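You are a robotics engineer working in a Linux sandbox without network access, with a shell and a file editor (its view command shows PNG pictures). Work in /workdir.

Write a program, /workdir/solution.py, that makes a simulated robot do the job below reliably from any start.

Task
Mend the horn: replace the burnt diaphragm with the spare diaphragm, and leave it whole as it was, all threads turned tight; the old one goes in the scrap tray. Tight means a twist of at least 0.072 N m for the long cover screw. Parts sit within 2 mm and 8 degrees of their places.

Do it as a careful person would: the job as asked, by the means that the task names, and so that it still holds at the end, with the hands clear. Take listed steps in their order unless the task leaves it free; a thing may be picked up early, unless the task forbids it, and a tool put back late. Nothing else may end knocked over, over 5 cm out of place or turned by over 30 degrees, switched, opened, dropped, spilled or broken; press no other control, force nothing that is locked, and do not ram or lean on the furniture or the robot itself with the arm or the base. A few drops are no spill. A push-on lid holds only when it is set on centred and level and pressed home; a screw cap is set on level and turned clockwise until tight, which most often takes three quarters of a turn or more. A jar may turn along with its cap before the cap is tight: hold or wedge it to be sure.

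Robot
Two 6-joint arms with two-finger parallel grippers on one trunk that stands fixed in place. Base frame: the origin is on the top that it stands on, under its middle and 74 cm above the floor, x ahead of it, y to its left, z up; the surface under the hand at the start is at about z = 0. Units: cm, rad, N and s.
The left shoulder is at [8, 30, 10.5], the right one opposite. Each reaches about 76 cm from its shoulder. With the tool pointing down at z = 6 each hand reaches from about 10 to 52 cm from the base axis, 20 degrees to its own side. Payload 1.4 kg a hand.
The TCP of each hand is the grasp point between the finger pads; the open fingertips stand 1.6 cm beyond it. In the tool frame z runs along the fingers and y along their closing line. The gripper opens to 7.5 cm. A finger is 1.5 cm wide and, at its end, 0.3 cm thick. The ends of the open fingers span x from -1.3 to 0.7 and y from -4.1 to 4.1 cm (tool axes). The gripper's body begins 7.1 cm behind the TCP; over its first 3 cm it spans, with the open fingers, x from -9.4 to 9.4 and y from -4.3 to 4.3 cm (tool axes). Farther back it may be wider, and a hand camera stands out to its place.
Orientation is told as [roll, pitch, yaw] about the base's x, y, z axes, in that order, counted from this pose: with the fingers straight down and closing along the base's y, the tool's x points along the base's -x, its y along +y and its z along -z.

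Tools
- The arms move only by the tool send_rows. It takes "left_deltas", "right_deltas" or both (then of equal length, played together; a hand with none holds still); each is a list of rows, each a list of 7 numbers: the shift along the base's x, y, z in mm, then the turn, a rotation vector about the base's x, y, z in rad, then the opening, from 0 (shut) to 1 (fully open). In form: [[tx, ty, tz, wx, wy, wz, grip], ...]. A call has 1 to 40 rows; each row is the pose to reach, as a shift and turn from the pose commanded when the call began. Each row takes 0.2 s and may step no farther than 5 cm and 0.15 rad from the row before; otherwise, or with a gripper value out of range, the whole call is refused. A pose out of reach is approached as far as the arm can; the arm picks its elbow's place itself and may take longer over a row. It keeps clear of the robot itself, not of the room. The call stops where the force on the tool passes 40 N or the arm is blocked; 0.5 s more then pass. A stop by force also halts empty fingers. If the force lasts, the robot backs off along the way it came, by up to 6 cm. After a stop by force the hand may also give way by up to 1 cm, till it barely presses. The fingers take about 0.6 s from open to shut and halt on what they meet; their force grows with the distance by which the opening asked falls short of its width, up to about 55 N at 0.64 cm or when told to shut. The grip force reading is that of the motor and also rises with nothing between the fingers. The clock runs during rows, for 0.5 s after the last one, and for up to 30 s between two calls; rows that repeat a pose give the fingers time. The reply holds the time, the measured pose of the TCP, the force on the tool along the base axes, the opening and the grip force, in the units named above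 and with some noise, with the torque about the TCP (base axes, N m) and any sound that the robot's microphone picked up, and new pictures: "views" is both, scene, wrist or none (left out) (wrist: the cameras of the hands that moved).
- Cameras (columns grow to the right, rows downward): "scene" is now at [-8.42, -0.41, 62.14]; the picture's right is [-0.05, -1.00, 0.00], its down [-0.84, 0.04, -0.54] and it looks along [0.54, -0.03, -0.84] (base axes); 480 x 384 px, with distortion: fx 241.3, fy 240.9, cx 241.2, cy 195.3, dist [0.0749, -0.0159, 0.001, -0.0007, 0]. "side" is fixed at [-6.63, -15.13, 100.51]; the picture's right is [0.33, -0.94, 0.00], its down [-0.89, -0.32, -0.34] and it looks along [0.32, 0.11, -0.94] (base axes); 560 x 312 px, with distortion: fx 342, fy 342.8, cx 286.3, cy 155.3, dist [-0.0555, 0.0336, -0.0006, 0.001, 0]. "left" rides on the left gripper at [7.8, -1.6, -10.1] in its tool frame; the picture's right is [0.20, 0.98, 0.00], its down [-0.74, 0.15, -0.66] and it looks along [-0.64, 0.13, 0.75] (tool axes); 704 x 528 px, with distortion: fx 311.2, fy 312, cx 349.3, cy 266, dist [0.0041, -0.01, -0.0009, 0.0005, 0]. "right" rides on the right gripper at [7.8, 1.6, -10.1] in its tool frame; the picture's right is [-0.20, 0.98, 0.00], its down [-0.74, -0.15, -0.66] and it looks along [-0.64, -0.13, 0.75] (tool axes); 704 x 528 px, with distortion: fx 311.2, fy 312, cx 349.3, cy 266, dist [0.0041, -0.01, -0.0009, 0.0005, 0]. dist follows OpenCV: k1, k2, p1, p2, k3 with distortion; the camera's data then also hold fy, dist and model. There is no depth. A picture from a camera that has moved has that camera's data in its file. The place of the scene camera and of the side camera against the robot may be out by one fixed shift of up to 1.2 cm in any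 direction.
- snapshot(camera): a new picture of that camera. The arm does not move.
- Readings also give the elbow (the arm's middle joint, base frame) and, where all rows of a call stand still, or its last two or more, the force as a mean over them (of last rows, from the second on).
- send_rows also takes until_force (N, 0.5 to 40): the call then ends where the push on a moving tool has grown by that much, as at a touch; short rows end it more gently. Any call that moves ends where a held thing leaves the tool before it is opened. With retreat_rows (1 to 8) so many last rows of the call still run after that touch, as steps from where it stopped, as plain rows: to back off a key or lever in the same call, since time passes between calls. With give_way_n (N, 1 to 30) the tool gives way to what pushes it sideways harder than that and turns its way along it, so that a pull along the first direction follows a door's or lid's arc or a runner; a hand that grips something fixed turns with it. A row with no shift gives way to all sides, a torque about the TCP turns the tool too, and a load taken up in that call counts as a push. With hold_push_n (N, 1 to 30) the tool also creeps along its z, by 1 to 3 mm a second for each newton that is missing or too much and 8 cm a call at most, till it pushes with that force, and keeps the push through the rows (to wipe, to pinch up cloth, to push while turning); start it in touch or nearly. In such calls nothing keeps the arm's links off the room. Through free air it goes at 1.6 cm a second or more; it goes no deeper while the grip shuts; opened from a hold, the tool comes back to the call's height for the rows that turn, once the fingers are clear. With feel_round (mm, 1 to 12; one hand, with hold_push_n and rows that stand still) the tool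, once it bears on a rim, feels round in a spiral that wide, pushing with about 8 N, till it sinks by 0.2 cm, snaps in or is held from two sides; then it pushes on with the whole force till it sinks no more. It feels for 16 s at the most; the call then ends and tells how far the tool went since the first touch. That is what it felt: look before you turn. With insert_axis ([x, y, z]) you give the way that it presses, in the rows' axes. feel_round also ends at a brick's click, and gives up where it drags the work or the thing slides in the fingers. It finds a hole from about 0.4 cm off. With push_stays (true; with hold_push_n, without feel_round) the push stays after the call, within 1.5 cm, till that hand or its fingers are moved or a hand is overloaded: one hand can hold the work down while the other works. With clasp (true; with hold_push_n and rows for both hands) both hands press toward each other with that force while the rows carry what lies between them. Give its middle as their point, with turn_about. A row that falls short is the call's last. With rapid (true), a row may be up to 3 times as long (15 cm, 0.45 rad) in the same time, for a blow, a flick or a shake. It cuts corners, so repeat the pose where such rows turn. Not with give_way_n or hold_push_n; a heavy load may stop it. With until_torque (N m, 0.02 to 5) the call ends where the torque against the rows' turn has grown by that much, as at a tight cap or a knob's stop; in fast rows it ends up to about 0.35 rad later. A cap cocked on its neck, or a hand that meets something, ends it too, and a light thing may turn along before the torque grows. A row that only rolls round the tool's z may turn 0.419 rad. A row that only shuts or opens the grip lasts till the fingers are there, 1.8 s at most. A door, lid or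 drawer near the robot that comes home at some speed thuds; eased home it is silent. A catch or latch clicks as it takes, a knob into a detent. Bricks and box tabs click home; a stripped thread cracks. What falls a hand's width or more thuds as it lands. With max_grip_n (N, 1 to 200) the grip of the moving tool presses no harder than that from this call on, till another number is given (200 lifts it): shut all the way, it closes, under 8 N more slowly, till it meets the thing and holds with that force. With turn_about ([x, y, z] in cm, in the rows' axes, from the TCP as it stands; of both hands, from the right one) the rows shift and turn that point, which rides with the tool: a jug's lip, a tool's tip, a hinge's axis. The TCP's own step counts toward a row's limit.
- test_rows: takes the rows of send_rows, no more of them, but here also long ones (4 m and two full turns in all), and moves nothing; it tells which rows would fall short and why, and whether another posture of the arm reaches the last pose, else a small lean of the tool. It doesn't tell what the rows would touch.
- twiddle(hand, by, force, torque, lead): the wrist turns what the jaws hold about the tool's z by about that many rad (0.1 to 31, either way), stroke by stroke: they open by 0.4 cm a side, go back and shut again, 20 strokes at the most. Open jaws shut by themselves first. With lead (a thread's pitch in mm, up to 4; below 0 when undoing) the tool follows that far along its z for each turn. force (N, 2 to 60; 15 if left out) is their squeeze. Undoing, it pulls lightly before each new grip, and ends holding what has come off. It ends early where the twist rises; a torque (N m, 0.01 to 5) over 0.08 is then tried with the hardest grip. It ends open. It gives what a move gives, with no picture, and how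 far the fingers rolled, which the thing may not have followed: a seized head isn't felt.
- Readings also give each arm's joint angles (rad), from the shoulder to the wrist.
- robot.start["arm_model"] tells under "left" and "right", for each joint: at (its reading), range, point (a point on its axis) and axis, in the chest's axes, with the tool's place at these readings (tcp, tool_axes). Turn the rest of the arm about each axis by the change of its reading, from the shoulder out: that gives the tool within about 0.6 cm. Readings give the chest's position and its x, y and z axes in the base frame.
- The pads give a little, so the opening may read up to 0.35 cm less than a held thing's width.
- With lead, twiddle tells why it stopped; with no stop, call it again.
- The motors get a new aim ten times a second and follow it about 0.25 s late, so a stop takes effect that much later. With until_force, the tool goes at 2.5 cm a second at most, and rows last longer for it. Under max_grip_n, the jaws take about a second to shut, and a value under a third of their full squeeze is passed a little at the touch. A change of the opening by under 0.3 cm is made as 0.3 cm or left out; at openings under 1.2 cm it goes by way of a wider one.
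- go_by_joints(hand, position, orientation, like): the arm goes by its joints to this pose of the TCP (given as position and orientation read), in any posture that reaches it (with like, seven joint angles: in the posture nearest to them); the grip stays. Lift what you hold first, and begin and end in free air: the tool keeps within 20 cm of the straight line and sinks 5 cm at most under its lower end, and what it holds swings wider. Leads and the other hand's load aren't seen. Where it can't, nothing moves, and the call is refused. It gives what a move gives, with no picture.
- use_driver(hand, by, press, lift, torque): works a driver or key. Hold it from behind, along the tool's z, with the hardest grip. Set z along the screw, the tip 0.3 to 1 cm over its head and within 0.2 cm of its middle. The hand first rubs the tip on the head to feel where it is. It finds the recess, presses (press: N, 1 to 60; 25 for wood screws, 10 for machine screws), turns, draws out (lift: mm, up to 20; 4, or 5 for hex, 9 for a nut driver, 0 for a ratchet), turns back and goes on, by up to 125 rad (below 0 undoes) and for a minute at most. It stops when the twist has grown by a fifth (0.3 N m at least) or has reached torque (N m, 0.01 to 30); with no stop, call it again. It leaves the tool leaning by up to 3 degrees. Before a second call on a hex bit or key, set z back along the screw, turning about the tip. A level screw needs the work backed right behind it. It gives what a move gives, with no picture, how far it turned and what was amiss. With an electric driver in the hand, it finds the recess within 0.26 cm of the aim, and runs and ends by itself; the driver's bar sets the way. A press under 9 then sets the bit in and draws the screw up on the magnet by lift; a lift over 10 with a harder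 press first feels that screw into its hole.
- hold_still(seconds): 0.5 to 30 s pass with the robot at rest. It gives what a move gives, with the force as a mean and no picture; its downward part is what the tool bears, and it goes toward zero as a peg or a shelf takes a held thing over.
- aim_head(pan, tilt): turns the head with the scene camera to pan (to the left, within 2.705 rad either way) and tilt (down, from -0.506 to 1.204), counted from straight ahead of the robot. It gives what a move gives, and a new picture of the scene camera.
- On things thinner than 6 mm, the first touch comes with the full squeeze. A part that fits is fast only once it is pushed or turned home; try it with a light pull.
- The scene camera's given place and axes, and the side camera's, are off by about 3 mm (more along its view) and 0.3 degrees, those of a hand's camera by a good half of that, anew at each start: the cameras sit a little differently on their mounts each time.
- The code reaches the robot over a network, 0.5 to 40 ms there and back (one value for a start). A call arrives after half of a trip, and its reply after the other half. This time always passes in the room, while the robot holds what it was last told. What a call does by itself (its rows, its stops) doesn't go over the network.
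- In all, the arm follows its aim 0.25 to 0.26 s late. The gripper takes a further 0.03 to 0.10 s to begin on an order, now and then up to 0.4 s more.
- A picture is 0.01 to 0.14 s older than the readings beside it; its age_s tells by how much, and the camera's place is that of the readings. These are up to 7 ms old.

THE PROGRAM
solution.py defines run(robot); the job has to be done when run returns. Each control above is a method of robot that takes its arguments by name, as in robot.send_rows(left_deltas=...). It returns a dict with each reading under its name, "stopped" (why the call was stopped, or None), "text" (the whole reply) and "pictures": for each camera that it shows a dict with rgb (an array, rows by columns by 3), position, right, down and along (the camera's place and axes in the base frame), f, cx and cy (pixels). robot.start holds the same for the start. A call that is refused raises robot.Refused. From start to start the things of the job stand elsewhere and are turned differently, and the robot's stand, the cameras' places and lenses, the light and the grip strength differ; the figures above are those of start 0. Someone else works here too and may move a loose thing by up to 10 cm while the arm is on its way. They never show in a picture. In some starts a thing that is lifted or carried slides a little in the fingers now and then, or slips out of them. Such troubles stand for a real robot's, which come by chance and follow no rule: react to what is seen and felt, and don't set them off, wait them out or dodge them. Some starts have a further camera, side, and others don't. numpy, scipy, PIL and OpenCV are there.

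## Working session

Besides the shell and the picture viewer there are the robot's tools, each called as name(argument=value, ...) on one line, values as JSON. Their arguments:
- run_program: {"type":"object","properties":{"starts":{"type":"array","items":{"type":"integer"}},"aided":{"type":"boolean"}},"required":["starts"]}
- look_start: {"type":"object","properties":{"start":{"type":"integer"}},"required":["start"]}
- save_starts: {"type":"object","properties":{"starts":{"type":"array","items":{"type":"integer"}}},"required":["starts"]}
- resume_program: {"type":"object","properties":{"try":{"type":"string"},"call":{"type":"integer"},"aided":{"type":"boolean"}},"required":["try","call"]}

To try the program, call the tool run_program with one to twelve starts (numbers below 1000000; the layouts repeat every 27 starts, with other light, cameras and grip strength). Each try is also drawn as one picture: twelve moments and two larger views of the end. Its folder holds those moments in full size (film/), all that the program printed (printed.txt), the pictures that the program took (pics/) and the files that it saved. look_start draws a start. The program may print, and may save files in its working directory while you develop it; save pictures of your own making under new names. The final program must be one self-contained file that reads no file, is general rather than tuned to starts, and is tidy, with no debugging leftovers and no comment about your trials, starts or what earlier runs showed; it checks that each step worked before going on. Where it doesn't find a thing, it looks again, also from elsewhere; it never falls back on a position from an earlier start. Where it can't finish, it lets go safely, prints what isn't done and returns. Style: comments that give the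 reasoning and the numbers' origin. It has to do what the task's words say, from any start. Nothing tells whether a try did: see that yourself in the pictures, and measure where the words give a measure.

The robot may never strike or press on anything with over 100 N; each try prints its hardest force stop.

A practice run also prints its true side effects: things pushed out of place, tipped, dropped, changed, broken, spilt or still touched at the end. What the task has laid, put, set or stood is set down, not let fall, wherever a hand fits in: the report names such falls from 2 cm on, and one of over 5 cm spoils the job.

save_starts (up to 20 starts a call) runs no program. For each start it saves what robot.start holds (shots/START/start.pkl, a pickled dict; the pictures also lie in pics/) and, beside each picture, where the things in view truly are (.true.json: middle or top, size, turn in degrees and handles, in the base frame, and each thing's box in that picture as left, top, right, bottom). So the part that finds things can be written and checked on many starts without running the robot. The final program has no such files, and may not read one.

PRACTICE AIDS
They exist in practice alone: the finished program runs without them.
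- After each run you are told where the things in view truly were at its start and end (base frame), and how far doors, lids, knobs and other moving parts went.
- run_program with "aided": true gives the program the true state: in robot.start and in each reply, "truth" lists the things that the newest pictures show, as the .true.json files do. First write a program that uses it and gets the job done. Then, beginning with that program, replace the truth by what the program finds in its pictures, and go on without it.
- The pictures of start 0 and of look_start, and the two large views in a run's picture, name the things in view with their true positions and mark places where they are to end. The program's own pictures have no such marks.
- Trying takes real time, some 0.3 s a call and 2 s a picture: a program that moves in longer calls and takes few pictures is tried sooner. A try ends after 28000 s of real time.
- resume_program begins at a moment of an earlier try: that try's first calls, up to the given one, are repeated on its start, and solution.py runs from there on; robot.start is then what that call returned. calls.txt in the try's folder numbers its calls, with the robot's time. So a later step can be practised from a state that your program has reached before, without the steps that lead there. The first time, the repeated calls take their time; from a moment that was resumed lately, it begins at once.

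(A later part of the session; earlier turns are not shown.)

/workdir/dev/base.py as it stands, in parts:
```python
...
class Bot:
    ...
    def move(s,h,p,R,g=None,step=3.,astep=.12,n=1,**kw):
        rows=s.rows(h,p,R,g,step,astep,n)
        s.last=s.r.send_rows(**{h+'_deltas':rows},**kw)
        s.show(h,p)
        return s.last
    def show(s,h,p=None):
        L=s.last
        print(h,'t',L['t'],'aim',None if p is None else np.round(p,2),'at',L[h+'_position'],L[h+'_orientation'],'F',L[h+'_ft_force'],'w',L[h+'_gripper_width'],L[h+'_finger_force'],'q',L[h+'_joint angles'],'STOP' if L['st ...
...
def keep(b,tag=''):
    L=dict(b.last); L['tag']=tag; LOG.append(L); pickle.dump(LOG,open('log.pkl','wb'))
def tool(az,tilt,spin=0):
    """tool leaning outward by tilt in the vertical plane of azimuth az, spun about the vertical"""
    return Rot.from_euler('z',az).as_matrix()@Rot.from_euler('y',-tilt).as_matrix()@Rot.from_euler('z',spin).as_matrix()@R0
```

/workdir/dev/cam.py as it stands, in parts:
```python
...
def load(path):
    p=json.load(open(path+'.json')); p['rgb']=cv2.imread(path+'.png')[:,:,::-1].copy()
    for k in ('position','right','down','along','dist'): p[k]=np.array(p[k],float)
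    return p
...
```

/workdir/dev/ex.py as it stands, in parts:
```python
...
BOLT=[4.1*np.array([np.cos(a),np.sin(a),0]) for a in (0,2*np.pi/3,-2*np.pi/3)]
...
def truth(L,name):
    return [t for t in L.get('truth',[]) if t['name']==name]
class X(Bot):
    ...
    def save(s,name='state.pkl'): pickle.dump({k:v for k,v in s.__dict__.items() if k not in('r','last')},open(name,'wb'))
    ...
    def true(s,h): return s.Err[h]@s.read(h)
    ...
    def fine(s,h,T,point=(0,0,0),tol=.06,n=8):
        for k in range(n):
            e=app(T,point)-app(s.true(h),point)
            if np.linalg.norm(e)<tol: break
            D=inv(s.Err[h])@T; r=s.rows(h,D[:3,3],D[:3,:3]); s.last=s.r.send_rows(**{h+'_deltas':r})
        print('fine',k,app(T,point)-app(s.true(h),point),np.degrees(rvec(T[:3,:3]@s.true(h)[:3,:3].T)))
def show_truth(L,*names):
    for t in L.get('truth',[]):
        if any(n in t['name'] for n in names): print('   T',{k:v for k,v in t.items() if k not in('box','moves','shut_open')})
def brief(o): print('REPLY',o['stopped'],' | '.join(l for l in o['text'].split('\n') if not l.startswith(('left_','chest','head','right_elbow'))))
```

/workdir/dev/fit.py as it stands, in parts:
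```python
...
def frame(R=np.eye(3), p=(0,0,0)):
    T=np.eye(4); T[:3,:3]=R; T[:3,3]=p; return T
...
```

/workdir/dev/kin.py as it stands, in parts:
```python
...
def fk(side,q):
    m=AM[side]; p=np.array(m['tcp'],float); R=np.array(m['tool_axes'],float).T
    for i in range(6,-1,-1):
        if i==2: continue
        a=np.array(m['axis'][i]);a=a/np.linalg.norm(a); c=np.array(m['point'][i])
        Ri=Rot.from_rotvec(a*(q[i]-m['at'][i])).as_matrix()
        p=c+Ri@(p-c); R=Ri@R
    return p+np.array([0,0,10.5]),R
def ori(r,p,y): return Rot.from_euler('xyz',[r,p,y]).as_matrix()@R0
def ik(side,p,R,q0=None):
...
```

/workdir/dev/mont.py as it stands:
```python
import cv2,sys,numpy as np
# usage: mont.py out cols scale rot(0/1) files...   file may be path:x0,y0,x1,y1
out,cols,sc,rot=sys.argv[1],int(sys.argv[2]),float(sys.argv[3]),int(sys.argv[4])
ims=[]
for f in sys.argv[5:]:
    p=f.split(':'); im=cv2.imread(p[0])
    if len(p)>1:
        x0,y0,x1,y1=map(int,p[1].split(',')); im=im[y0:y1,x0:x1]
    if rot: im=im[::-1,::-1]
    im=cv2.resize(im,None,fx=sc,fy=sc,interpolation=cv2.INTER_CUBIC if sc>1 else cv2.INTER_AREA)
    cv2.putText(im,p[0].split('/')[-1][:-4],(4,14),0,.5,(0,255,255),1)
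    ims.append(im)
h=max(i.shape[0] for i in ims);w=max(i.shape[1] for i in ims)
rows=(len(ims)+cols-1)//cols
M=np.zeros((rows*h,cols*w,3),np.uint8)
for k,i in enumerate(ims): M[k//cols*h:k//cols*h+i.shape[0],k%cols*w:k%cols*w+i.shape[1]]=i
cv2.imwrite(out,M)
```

```bash
cd /workdir; P=runs/009_start0/pics; F=$(ls $P/*.png | grep -v 000_); echo $F; python3 dev/mont.py v/a.png 4 .68 1 $F; head -c 5000 runs/009_start0/printed.txt | cut -c1-260; tail -3 runs/009_start0/calls.txt
```

```text
runs/009_start0/pics/003_right.png runs/009_start0/pics/006_right.png runs/009_start0/pics/008_right.png runs/009_start0/pics/010_right.png runs/009_start0/pics/012_right.png runs/009_start0/pics/015_right.png runs/009_start0/pics/022_right.png runs/009_start0/pics/023_right.png runs/009_start0/pics/023_scene.png runs/009_start0/pics/024_right.png runs/009_start0/pics/024_scene.png runs/009_start0/pics/035_left.png runs/009_start0/pics/036_right.png
left t 2.2 aim [30  8 14] at [29.83, 7.89, 13.85] [-0.012, -0.389, -0.787] F [-0.4, 0.4, 0.2] w 7.51 0.1 q [0.738, 0.009, 0.0, 1.768, 0.976, 1.539, -0.045]  
right t 3.5 aim [ 30 -27  16] at [30.15, -27.33, 15.84] [-0.003, -0.188, 0.29] F [3.1, -1.0, 2.7] w 7.51 0.0 q [0.12, -0.108, 0.0, 1.78, 1.285, 1.543, -0.168]  
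right t 4.5 aim [ 28 -22  15] at [27.99, -21.6, 15.04] [0.009, -0.199, 0.306] F [1.6, 0.3, 3.2] w 7.51 0.1 q [0.356, -0.152, 0.0, 1.85, 1.244, 1.573, 0.049]  
locate right share 0.89 n 218 moved [ 0.01 -0.66  0.02] [-1.87  1.94  1.13] tcp in horn [ -9.8  -12.26  15.06]
right t 7.3 aim [ 31.74 -29.51  17.85] at [31.63, -29.63, 18.13] [0.059, -0.805, -0.861] F [-0.1, -1.2, 1.1] w 7.51 0.0 q [0.328, -0.38, 0.0, 2.012, 1.072, 2.272, 1.0]  
right t 8.6 aim [ 37.76 -31.56  15.99] at [37.54, -31.56, 15.85] [0.057, -0.7, -1.154] F [-1.3, -0.2, -0.6] w 7.51 0.0 q [0.169, -0.042, 0.0, 1.789, 1.121, 2.225, 1.208]  
right t 10.7 aim [ 31.38 -39.96  19.5 ] at [31.54, -39.79, 19.6] [0.068, -0.908, -0.307] F [1.3, 1.9, 0.3] w 7.51 0.0 q [-0.468, -0.613, 0.0, 2.19, 0.667, 1.377, -0.101]  
right t 11.9 aim [ 34.49 -40.5   13.59] at [34.48, -40.77, 13.62] [0.056, -0.642, -0.283] F [-1.6, -0.1, 0.0] w 7.51 0.0 q [-0.421, -0.284, 0.0, 2.108, 0.686, 1.433, -0.112]  
right t 12.8 aim [ 37.23 -41.4   18.66] at [36.84, -41.27, 17.83] [0.049, -0.768, -0.278] F [0.6, -0.1, -2.2] w 7.51 0.1 q [-0.408, -0.293, 0.0, 2.007, 0.668, 1.433, -0.094]  
right t 15.0 aim [ 43.79 -42.97  16.83] at [43.72, -42.87, 17.21] [0.054, -0.827, -0.277] F [-4.3, 1.6, -3.1] w 7.51 0.1 q [-0.374, -0.073, 0.0, 1.888, 0.506, 1.447, -0.066]  
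fine 4 [-0.04 -0.   -0.03] [-0.   -0.23 -0.03]
REPLY None t: 19.6 | right_position: [43.81, -43.2, 16.91] | right_orientation: [0.038, -0.809, -0.277] | right_ft_force: [1.0, -1.0, 2.4] | right_mean force: [0.64, -0.82, 1.7] | right_ft_torque: [-0.05, 0.21, 0.03] | right_gripper_width: 4.24 | right_finger_
   T {'name': 'electric cross screwdriver', 'centre': [43.6, -43.0, 15.9], 'size': [4.2, 4.2, 13.4], 'yaw': -12.0, 'tilt': 1, 'foot_top_z': [9.2, 22.6]}
   T {'name': 'way bar (green end pushed in: it drives in; red: o', 'centre': [43.6, -42.5, 10.8], 'axis': [-0.22, -0.98, 0.01], 'now': -0.5}
   T {'name': 'electric cross screwdriver shaft', 'centre': [43.5, -43.1, 5.5], 'axis': [0.01, 0.01, 1.0], 'pivot': [43.4, -43.2, 0.6], 'now': 0.1}
   T {'name': 'tool block', 'centre': [47.6, -44.1, 3.5], 'size': [19.0, 7.0, 7.0], 'yaw': -14.0, 'tilt': 0, 'foot_top_z': [0.0, 7.0]}
right t 22.0 aim [ 43.48 -43.26  25.82] at [42.82, -42.86, 23.97] [0.07, -0.749, -0.293] F [-1.9, 2.7, -5.5] w 4.21 53.4 q [-0.384, 0.0, 0.0, 1.503, 0.899, 1.438, -0.068]  
REPLY None t: 22.0 | right_position: [42.82, -42.86, 23.97] | right_orientation: [0.07, -0.749, -0.293] | right_ft_force: [-1.9, 2.7, -5.5] | right_ft_torque: [-0.07, -0.04, -0.04] | right_gripper_width: 4.21 | right_finger_force: 53.4 | right_joint angles: [-
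   T {'name': 'electric cross screwdriver', 'centre': [42.6, -42.5, 23.0], 'size': [4.2, 4.2, 13.4], 'yaw': -13.0, 'tilt': 3, 'foot_top_z': [16.1, 29.8]}
   T {'name': 'way bar (green end pushed in: it drives in; red: o', 'centre': [42.4, -41.9, 18.0], 'axis': [-0.22, -0.98, -0.02], 'now': -0.5}
   T {'name': 'electric cross screwdriver shaft', 'centre': [42.0, -42.2, 12.6], 'axis': [0.05, -0.03, 1.0], 'pivot': [41.8, -42.1, 7.7], 'now': 0.1}
   T {'name': 'tool block', 'centre': [47.0, -43.8, 3.5], 'size': [19.0, 7.0, 7.0], 'yaw': -14.0, 'tilt': 0, 'foot_top_z': [0.0, 7.0]}
right t 22.9 aim [ 43.34 -43.39  29.81] at [43.6, -43.4, 30.1] [0.066, -0.81, -0.295] F [-3.0, 3.1, -8.6] w 4.21 53.5 q [-0.393, 0.08, 0.0, 1.187, 1.072, 1.435, -0.066]  
left t 24.2 aim [31.8 -1.  11. ] at [31.97, -0.75, 11.49] [0.012, -0.611, -0.861] F [1.3, -1.2, 3.2] w 7.51 0.0 q [0.876, 0.115, 0.0, 1.815, 0.6, 1.592, 0.012]  
right t 26.0 aim [ 35.32 -29.97  29.97] at [35.62, -30.36, 30.08] [0.04, -0.82, -0.044] F [2.4, -1.2, 0.4] w 4.21 52.7 q [-0.031, -0.305, 0.0, 1.527, 1.1, 1.539, 0.009]  
right t 27.7 aim [ 36.01 -13.21  30.54] at [35.23, -13.44, 29.9] [0.023, -0.806, 0.459] F [-2.0, -1.3, -6.1] w 4.21 53.4 q [0.522, -0.161, 0.0, 1.424, 1.073, 1.593, 0.044]  
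fine 5 [ 0.05 -0.02 -0.06] [-0.17  0.14 -0.17]
   T {'name': 'electric cross screwdriver', 'centre': [35.8, -13.9, 29.6], 'size': [4.2, 4.2, 13.4], 'yaw': 29.0, 'tilt': 3, 'foot_top_z': [22.8, 36.5]}
   T {'name': 'way bar (green end pushed in: it drives in; red: o', 'centre': [35.8, -13.6, 24.5], 'axis': [0.49, -0.87, 0.05], 'now': -0.5}
   T {'name': 'electric cross screwdriver shaft', 'centre': [36.3, -14.2, 19.2], 'axis': [-0.05, 0.03, 1.0], 'pivot': [36.5, -14.3, 14.3], 'now': 0.1}
30 31.5 s send_rows
31 31.5 s snapshot
32 31.6 s snapshot
```

View /workdir/v/a.png

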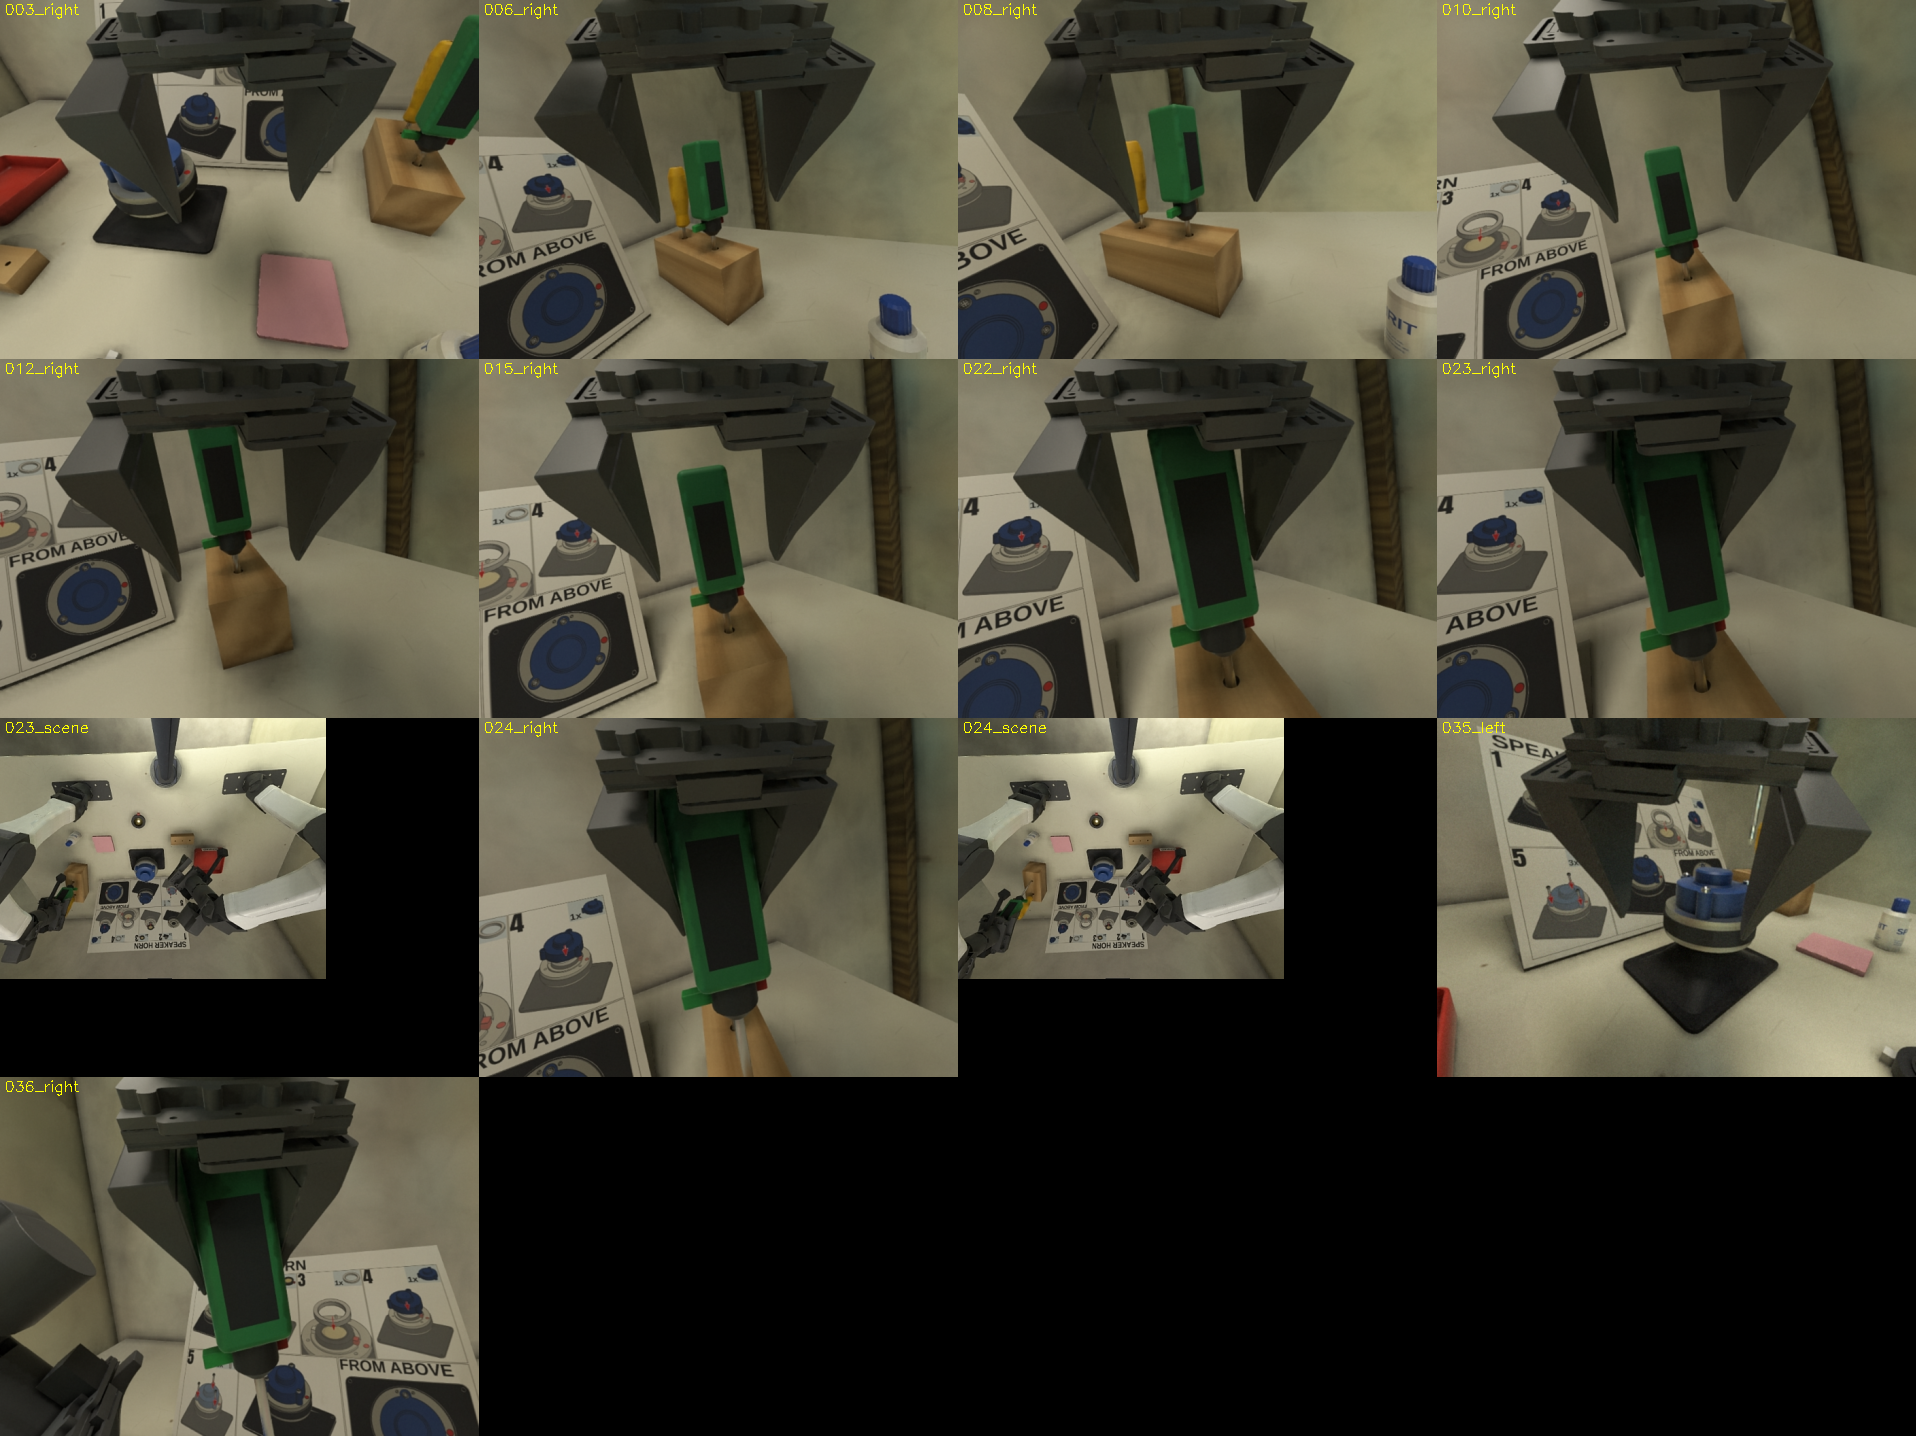

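```bash
cd /workdir; cat > solution.py <<'EOF'
import sys,os
sys.path.insert(0,'/workdir/dev')
from ex import *
def tipof(b):
    b.last={**b.last,**b.r.snapshot(camera='left')}; keep(b)
    t=truth(b.last,'electric cross screwdriver shaft')[0]; return np.array(t['pivot']),np.array(t['axis'])
def run(robot):
    robot.start=robot.hold_still(seconds=.5)
    b=X(robot,'/workdir/runs/009_start0/state.pkl'); H=b.H[:3,3]
    b.move('left',H+[-5.5,4.5,13],tool(-.95,.65))
    S=H+BOLT[2]
    for dz in (2.,.6,.6):
        tip,ax=tipof(b); print('tip',tip,ax)
        T=b.true('right'); loc=app(inv(T),tip)
        R=rot(np.cross(ax,[0,0,1]))@T[:3,:3]
        b.fine('right',frame(R,S+[0,0,10.7+dz]-R@loc),loc)
    tip,ax=tipof(b); print('tip',tip,ax); b.show('right')
    b.save()
    try:
        o=robot.use_driver(hand='right',by=-60,press=10,lift=4); brief(o)
    except robot.Refused as e: print('refused',e)
    tip,ax=tipof(b); print('tip',tip,ax); show_truth(b.last,'long','horn','electric')
EOF
```

```text
(no output)
```

resume_program(try="runs/009_start0", call=30, aided=true)

```text
start 0: the program ran to its end; ended at 75 s after 32 calls; force stops 0; side effects: hn drivers power is still touched; picture: runs/010_start0/film.png
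truly, at the start (base frame, cm): spare diaphragm middle [18.2, -11.6, 0.8], turned 173.0 degrees; blue driver cover middle [38.2, -10.0, 9.8], turned -90.0 degrees; scrap top [38.8, 18.0, 0.4], turned -90.0 degrees; way bar (green end pushed in: it drives in; red: o middle [43.6, -42.7, 10.8], slid to -0.5 (shut -0.5, open 0.5); electric cross screwdriver middle [43.6, -43.1, 15.9], turned -13.0 degrees; electric cross screwdriver shaft middle [43.5, -43.2, 5.5], turned to 0.1 degrees (shut 0.0, open 360.0); scrap tray middle [38.8, 18.0, 1.5], turned -90.0 degrees; pink packing pad middle [28.3, -28.0, 0.4], turned -90.0 degrees; tool block middle [47.6, -44.2, 3.5], turned -13.0 degrees; cross screwdriver middle [51.6, -45.1, 10.1], turned -13.0 degrees; spirit bottle middle [23.3, -38.0, 4.1], turned -91.0 degrees; speaker horn middle [37.8, -10.0, 4.2], turned -90.0 degrees; leaflet middle [58.5, -14.1, 13.3], turned -89.0 degrees; screw block middle [26.8, 6.0, 1.3], turned -90.0 degrees
truly, at the end (base frame, cm): spare diaphragm middle [18.2, -11.6, 0.8], turned 173.0 degrees; blue driver cover middle [38.2, -10.0, 9.8], turned -90.0 degrees; long cover screw middle [41.9, -10.0, 9.0], turned -90.0 degrees; long cover screw middle [35.8, -6.4, 9.0], turned -90.0 degrees; long cover screw middle [35.8, -13.5, 9.0], turned -90.0 degrees; scrap top [38.8, 18.0, 0.4], turned -90.0 degrees; electric cross screwdriver middle [30.0, -15.0, 15.1], turned 26.0 degrees; way bar (green end pushed in: it drives in; red: o middle [29.2, -15.0, 10.1], slid to -0.5 (shut -0.5, open 0.5); electric cross screwdriver shaft middle [28.8, -15.9, 4.9], turned to 1379.3 degrees (shut 0.0, open 360.0); speaker horn middle [37.8, -10.0, 4.2], turned -90.0 degrees; screw block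 middle [26.8, 6.0, 1.3], turned -90.0 degrees; pink packing pad middle [28.3, -28.0, 0.4], turned -90.0 degrees; scrap tray middle [38.8, 18.0, 1.5], turned -90.0 degrees; spirit bottle middle [23.3, -38.0, 4.1], turned -91.0 degrees; leaflet middle [58.5, -14.1, 13.3], turned -89.0 degrees; tool block middle [47.0, -43.8, 3.5], turned -14.0 degrees
truly, parts that move: way bar (green end pushed in: it drives in; red: o slides from -5 (shut) to 5 (open) mm: -5 at the start, -5 to -5 on the way, -5 at the end; electric cross screwdriver shaft turns from 0 (shut) to 360 (open) degrees: 0.1 at the start, 0.1 to 1379.3 on the way, 1379.3 at the end
left t 33.5 aim [32.3 -5.5 13. ] at [32.3, -5.15, 12.58] [0.006, -0.653, -0.935] F [-1.0, 0.3, -0.7] w 7.51 0.1 q [0.929, 0.216, 0.0, 1.674, 0.6, 1.573, -0.005]  
tip [ 36.5 -14.3  14.3] [-0.05  0.03  1.  ]
fine 7 [-0.15 -0.1  -0.09] [-0.19  0.13  0.05]
tip [ 36.  -13.4  12.9] [ 0.   -0.01  1.  ]
fine 7 [ 0.04  0.07 -0.1 ] [0.08 0.12 0.12]
tip [ 35.8 -13.7  11.4] [0. 0. 1.]
fine 7 [0.19 0.14 0.11] [ 0.18 -0.36  0.12]
tip [ 35.5 -13.5  11.1] [0.   0.01 1.  ]
right t 51.1 aim None at [35.79, -12.76, 27.41] [0.08, -0.798, 0.422] F [0.8, 1.1, -4.1] w 4.21 52.4 q [0.508, -0.175, 0.0, 1.545, 0.97, 1.553, 0.061]  
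REPLY the bit has left its recess t: 74.7 | right_position: [29.92, -14.04, 15.89] | right_orientation: [0.026, -0.95, 0.43] | right_ft_force: [1.1, 0.6, 0.0] | right_ft_torque: [0.06, -0.01, 0.01] | right_gripper_width: 4.19 | right_finger_force: 51.0 | right_joint angles: [0.66, -0.616, 0.0, 2.37, 0.447, 1.731, 0.134] | turned: 0.0 | stopped: the bit has left its recess
tip [ 28.2 -16.4   0. ] [0.12 0.09 0.99]
   T {'name': 'long cover screw', 'centre': [41.9, -10.0, 9.0], 'size': [0.9, 0.9, 3.4], 'yaw': -90.0, 'tilt': 0, 'foot_top_z': [7.3, 10.7]}
   T {'name': 'long cover screw', 'centre': [35.8, -6.4, 9.0], 'size': [0.9, 0.9, 3.4], 'yaw': -90.0, 'tilt': 0, 'foot_top_z': [7.3, 10.7]}
   T {'name': 'long cover screw', 'centre': [35.8, -13.5, 9.0], 'size': [0.9, 0.9, 3.4], 'yaw': -90.0, 'tilt': 0, 'foot_top_z': [7.3, 10.7]}
   T {'name': 'electric cross screwdriver', 'centre': [30.0, -15.0, 15.1], 'size': [4.2, 4.2, 13.4], 'yaw': 26.0, 'tilt': 9, 'foot_top_z': [8.1, 22.1]}
   T {'name': 'electric cross screwdriver shaft', 'centre': [28.8, -15.9, 4.9], 'axis': [0.12, 0.09, 0.99], 'pivot': [28.2, -16.4, 0.0], 'now': 1379.3}
   T {'name': 'speaker horn', 'centre': [37.8, -10.0, 4.2], 'size': [16.0, 12.0, 8.3], 'yaw': -90.0, 'tilt': 0, 'foot_top_z': [0.0, 8.3]}
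```

```bash
cd /workdir; cat > dev/t4.py <<'EOF'
import sys,pickle; sys.path.insert(0,'dev')
from kin import *
np.set_printoptions(suppress=True,precision=1,linewidth=170)
E=[]
for r in ('004_start0','005_start0','009_start0'):
    for l in pickle.load(open(f'runs/{r}/log.pkl','rb')):
        p,R=fk('right',l['right_joint angles'])
        E.append(np.r_[10*(p-l['right_position']),1000*Rot.from_matrix(R@ori(*l['right_orientation']).T).as_rotvec()])
E=np.array(E); print(E.mean(0),E.std(0),abs(E).max(0))
L=pickle.load(open('runs/005_start0/log.pkl','rb'))
p=np.array(L[0]['right_position']); R=ori(*L[0]['right_orientation']); idx=[0,1,3,4,5,6]; qp=None
for l in L[1:]:
    if 'rows' not in l: continue
    r=l['rows'][-1]; p=p+np.array(r[:3])/10; R=Rot.from_rotvec(r[3:6]).as_matrix()@R
    qc,_=ik('right',p,R); q,_=ik('right',np.array(l['right_position']),ori(*l['right_orientation']))
    if qp is not None: print(l['tag'][:4],'dcmd',1000*(qc-qcp)[idx],'dq',1000*(q-qp)[idx],'cmd-q',1000*(qc-q)[idx])
    qp=q;qcp=qc
EOF
python3 dev/t4.py | awk 'NR<45 || NR>75'
```

```text
[-0.  -0.  -0.1  0.1  0.2  0.1] [0.2 0.2 0.2 0.9 1.1 1. ] [0.5 0.6 0.8 2.4 3.7 3. ]
wait dcmd [0. 0. 0. 0. 0. 0.] dq [-0.5  1.7 -1.5  1.7 -2.2 -1.5] cmd-q [  6.3 -10.1  -3.4  -4.2   8.1   5.2]
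wait dcmd [0. 0. 0. 0. 0. 0.] dq [0. 0. 0. 0. 0. 0.] cmd-q [  6.3 -10.1  -3.4  -4.2   8.1   5.2]
wait dcmd [0. 0. 0. 0. 0. 0.] dq [0. 0. 0. 0. 0. 0.] cmd-q [  6.3 -10.1  -3.4  -4.2   8.1   5.2]
step dcmd [-3.6  6.3 -7.6  1.3 -0.4 -3.6] dq [-0.7 -0.2  0.6 -0.4 -0.1 -0.7] cmd-q [  3.4  -3.6 -11.6  -2.5   7.8   2.3]
step dcmd [-3.6  6.4 -7.7  1.3 -0.4 -3.6] dq [-2.3 -0.8 -1.3 -0.9  0.1 -0.3] cmd-q [  2.1   3.6 -18.   -0.3   7.4  -1. ]
step dcmd [-3.6  6.4 -7.8  1.4 -0.4 -3.5] dq [-0.4 -0.  -4.5 -1.5 -0.  -2.4] cmd-q [ -1.1  10.  -21.3   2.5   7.1  -2.1]
step dcmd [-3.5  6.4 -7.8  1.4 -0.4 -3.5] dq [-2.3 -0.1 -9.9  0.   0.1 -2.3] cmd-q [ -2.3  16.5 -19.2   3.9   6.6  -3.3]
step dcmd [-3.5  6.5 -7.9  1.5 -0.3 -3.5] dq [-3.9  8.7 -8.   1.3 -0.4 -3.9] cmd-q [ -1.9  14.3 -19.1   4.    6.7  -2.9]
step dcmd [-3.5  6.5 -8.   1.5 -0.3 -3.4] dq [ -2.7  13.3 -17.7   2.4   1.8  -2.7] cmd-q [-2.6  7.4 -9.5  3.2  4.6 -3.6]
step dcmd [ 3.5 -6.5  8.  -1.5  0.3  3.4] dq [ 1.3 -0.7  0.3 -1.6  0.1  0.3] cmd-q [-0.5  1.6 -1.8  3.3  4.9 -0.5]
step dcmd [ 3.5 -6.5  7.9 -1.5  0.3  3.5] dq [ 2.8 -0.8  0.6  0.2  0.1  0.8] cmd-q [ 0.2 -4.   5.5  1.6  5.1  2.2]
step dcmd [ 3.5 -6.4  7.8 -1.4  0.4  3.5] dq [ 1.8  0.3 -1.2  0.8 -1.8  1.8] cmd-q [  1.9 -10.8  14.5  -0.6   7.3   3.9]
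step dcmd [ 3.6 -6.4  7.8 -1.4  0.4  3.5] dq [ 0.6 -0.5 11.5 -0.  -0.   2.7] cmd-q [  4.8 -16.6  10.8  -1.9   7.7   4.7]
step dcmd [ 3.6 -6.4  7.7 -1.3  0.4  3.6] dq [ 4.3 -5.9  7.7 -0.8  0.2  2.3] cmd-q [  4.1 -17.1  10.7  -2.4   7.9   6. ]
step dcmd [ 3.6 -6.3  7.6 -1.3  0.4  3.6] dq [ 2.3 -4.5  5.3  1.2  0.3  4.3] cmd-q [  5.5 -18.9  13.1  -4.9   7.9   5.4]
step dcmd [ 3.7 -6.3  7.5 -1.2  0.4  3.7] dq [ 5.6 -5.1  6.8  0.3  0.2  3.6] cmd-q [  3.5 -20.1  13.8  -6.4   8.    5.4]
step dcmd [ 3.7 -6.3  7.4 -1.2  0.4  3.7] dq [  1.5 -12.3  15.4  -1.1   0.1   2.5] cmd-q [  5.7 -14.1   5.8  -6.5   8.3   6.6]
step dcmd [ 3.7 -6.2  7.4 -1.1  0.4  3.7] dq [ 1.  -8.2  9.1  0.1  0.1  2. ] cmd-q [  8.4 -12.1   4.1  -7.7   8.5   8.3]
step dcmd [ 3.8 -6.2  7.3 -1.1  0.4  3.8] dq [ 7.1 -1.1  4.6 -1.6  0.3  5.1] cmd-q [  5.  -17.3   6.8  -7.1   8.6   6.9]
step dcmd [ 3.8 -6.2  7.2 -1.   0.4  3.8] dq [ 4.6 -6.3  3.2  0.1  0.7  6.5] cmd-q [  4.3 -17.1  10.8  -8.2   8.2   4.2]
step dcmd [ 3.9 -6.1  7.1 -1.   0.4  3.8] dq [ 3.4 -7.5  8.  -0.5  0.3  3.4] cmd-q [  4.7 -15.8   9.9  -8.7   8.3   4.6]
step dcmd [-3.9  6.1 -7.1  1.  -0.4 -3.8] dq [-0.5  0.7  0.1  0.2 -0.3 -2.5] cmd-q [  1.4 -10.4   2.7  -7.9   8.2   3.3]
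step dcmd [-3.8  6.2 -7.2  1.  -0.4 -3.8] dq [-2.8 -1.1  2.1 -1.   0.   0.2] cmd-q [ 0.4 -3.1 -6.5 -5.9  7.8 -0.7]
step dcmd [-3.8  6.2 -7.3  1.1 -0.4 -3.8] dq [-1.  -0.2 -1.6 -1.2  0.1 -1. ] cmd-q [ -2.4   3.4 -12.3  -3.7   7.4  -3.4]
step dcmd [-3.7  6.2 -7.4  1.1 -0.4 -3.7] dq [-1.2  2.  -8.3  1.4  0.2 -1.2] cmd-q [ -4.9   7.6 -11.3  -4.    6.8  -5.9]
step dcmd [-3.7  6.3 -7.4  1.2 -0.4 -3.7] dq [-3.2  5.4 -6.5 -0.9 -0.1 -2.2] cmd-q [ -5.4   8.5 -12.2  -2.    6.6  -7.4]
step dcmd [-3.7  6.3 -7.5  1.2 -0.4 -3.7] dq [-4.1  7.  -5.9 -0.2 -0.5 -5.1] cmd-q [ -5.    7.8 -13.9  -0.6   6.7  -6. ]
step dcmd [ 4.9  4.7 -5.7  1.   0.5  4.9] dq [  1.    5.5 -11.1  -1.4   0.4   1. ] cmd-q [-1.1  7.1 -8.5  1.7  6.8 -2.1]
step dcmd [ 4.9  4.8 -5.7  1.   0.5  4.8] dq [ 3.5  6.6 -7.6 -0.   0.1  0.5] cmd-q [ 0.3  5.2 -6.6  2.8  7.2  2.3]
step dcmd [ 4.8  4.8 -5.8  1.   0.5  4.8] dq [ 1.1  6.2 -7.5  1.3  0.3  3.1] cmd-q [ 4.   3.8 -5.   2.5  7.3  3.9]
step dcmd [ 4.8  4.9 -5.9  1.1  0.5  4.8] dq [ 4.2  4.5 -6.  -0.6 -1.7  2.2] cmd-q [ 4.6  4.1 -4.8  4.2  9.5  6.5]
step dcmd [ 4.7  4.9 -6.   1.1  0.5  4.7] dq [ 4.6  2.8 -5.   2.2  0.5  4.5] cmd-q [ 4.7  6.2 -5.8  3.1  9.5  6.7]
step dcmd [ 4.7  4.9 -6.   1.1  0.5  4.7] dq [ 3.3  4.6 -6.2 -0.5  0.7  5.3] cmd-q [ 6.1  6.5 -5.6  4.7  9.3  6.1]
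step dcmd [-4.7 -4.9  6.  -1.1 -0.5 -4.7] dq [ 0.7 -2.2  1.7 -1.5  0.2  0.7] cmd-q [ 0.8  3.8 -1.3  5.1  8.6  0.8]
step dcmd [-4.7 -4.9  6.  -1.1 -0.5 -4.7] dq [-5.1  1.9 -1.7  2.8 -0.4 -2.1] cmd-q [ 1.1 -3.   6.3  1.2  8.6 -1.8]
step dcmd [-4.8 -4.9  5.9 -1.1 -0.5 -4.8] dq [-0.3 -1.8  1.6 -1.8 -0.  -1.3] cmd-q [-3.4 -6.1 10.6  2.   8.1 -5.3]
step dcmd [-4.8 -4.8  5.8 -1.  -0.5 -4.8] dq [-5.5  0.1  6.8  0.2  0.9 -6.4] cmd-q [ -2.7 -10.9   9.6   0.7   6.7  -3.6]
step dcmd [-4.9 -4.8  5.7 -1.  -0.5 -4.8] dq [-4.1 -1.1  5.4  0.8 -0.7 -4.1] cmd-q [ -3.4 -14.6   9.9  -1.    6.8  -4.4]
step dcmd [-4.9 -4.7  5.7 -1.  -0.5 -4.9] dq [-4.6 -3.7  5.5  0.2 -1.5 -4.6] cmd-q [ -3.7 -15.6  10.1  -2.2   7.9  -4.7]
step dcmd [-4.9 -4.7  5.6 -0.9 -0.5 -4.9] dq [-3.2 -5.5  6.6 -1.   2.7 -3.2] cmd-q [ -5.4 -14.8   9.1  -2.1   4.7  -6.4]
step dcmd [-5.  -4.7  5.5 -0.9 -0.5 -4.9] dq [-3.4 -4.2  3.9  1.3 -0.4 -3.4] cmd-q [ -6.9 -15.3  10.7  -4.3   4.5  -7.9]
step dcmd [-5.  -4.6  5.5 -0.9 -0.5 -5. ] dq [-5.3 -3.9  3.   0.8 -0.5 -5.3] cmd-q [ -6.6 -16.   13.2  -6.    4.5  -7.6]
step dcmd [-5.  -4.6  5.4 -0.8 -0.5 -5. ] dq [-4.9 -4.1  4.9 -0.8 -0.4 -4.9] cmd-q [ -6.8 -16.5  13.7  -6.    4.5  -7.7]
step dcmd [ 0.   0.9 -9.   8.2  0.  -0. ] dq [  1.    0.2 -13.3  10.1   0.1  -0. ] cmd-q [ 2.6 -0.8 -7.   4.   5.4  2.6]
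go dcmd [ -38.3  142.2 -227.1   80.8    1.2  -38.1] dq [ -35.4  125.4 -217.4   76.1   -0.4  -35.2] cmd-q [ -0.3  16.  -16.7   8.7   7.   -0.3]
dith dcmd [0. 0. 0. 0. 0. 0.] dq [  1.4  14.6 -17.3  15.7   6.9  -0.6] cmd-q [-1.6  1.4  0.7 -7.1  0.   0.3]
go dcmd [ -47.6  -68.1  220.  -152.8   -9.8  -45.3] dq [ -49.4  -49.1  213.4 -158.3   -7.4  -47.2] cmd-q [  0.2 -17.6   7.2  -1.5  -2.3   2.2]
dith dcmd [0. 0. 0. 0. 0. 0.] dq [  0.  -16.2   7.    1.2  -0.2   2. ] cmd-q [ 0.2 -1.4  0.2 -2.7 -2.2  0.2]
go dcmd [  98.8 -105.6  252.2 -145.6    8.1   96.3] dq [  90.2  -82.6  227.9 -135.4    1.7   90.8] cmd-q [  8.8 -24.4  24.5 -12.9   4.2   5.7]
dith dcmd [0. 0. 0. 0. 0. 0.] dq [  8.2 -20.1  20.9  -5.7   2.    8.1] cmd-q [ 0.5 -4.3  3.6 -7.2  2.2 -2.5]
go dcmd [ -52.3  161.3 -378.1  212.8   -1.7  -55.1] dq [ -49.3  152.8 -377.1  208.4    2.1  -51.1] cmd-q [-2.5  4.2  2.7 -2.8 -1.7 -6.5]
dith dcmd [0. 0. 0. 0. 0. 0.] dq [ -6.1   8.4   1.3   2.3  -2.3 -12. ] cmd-q [ 3.6 -4.2  1.3 -5.1  0.5  5.5]
go dcmd [-508.2 -464.7  522.4   42.3   -0.8   96.8] dq [-505.2 -454.   508.2   32.2    3.    97.8] cmd-q [  0.6 -14.8  15.6   5.   -3.3   4.6]
go dcmd [1266.9  335.5 -334.6   12.9   -4.1  -31.1] dq [1252.2  307.1 -304.2    8.4  -11.1  -31.8] cmd-q [ 15.3  13.6 -14.8   9.5   3.8   5.2]
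grip dcmd [0. 0. 0. 0. 0. 0.] dq [ 0.3 -1.3  1.2 -2.  -0.9  0.3] cmd-q [ 15.   14.9 -16.   11.4   4.6   5. ]
grip dcmd [0. 0. 0. 0. 0. 0.] dq [ 0.5  2.9 -2.7  1.8 -0.1  0.5] cmd-q [ 14.5  12.  -13.4   9.7   4.8   4.5]
grip dcmd [0. 0. 0. 0. 0. 0.] dq [ 0.2  1.   0.4 -1.4  0.   0.2] cmd-q [ 14.3  11.  -13.7  11.1   4.8   4.3]
grip dcmd [0. 0. 0. 0. 0. 0.] dq [-0.4 -0.2  0.2 -0.  -0.  -2.4] cmd-q [ 14.7  11.1 -13.9  11.1   4.8   6.7]
grip dcmd [0. 0. 0. 0. 0. 0.] dq [ 0.9  3.3 -7.1  5.8 -1.1 -1.1] cmd-q [13.8  7.8 -6.8  5.3  5.9  7.8]
grip dcmd [0. 0. 0. 0. 0. 0.] dq [ 0.6 -0.6  0.7  0.   2.   0.6] cmd-q [13.2  8.4 -7.4  5.3  3.9  7.2]
```

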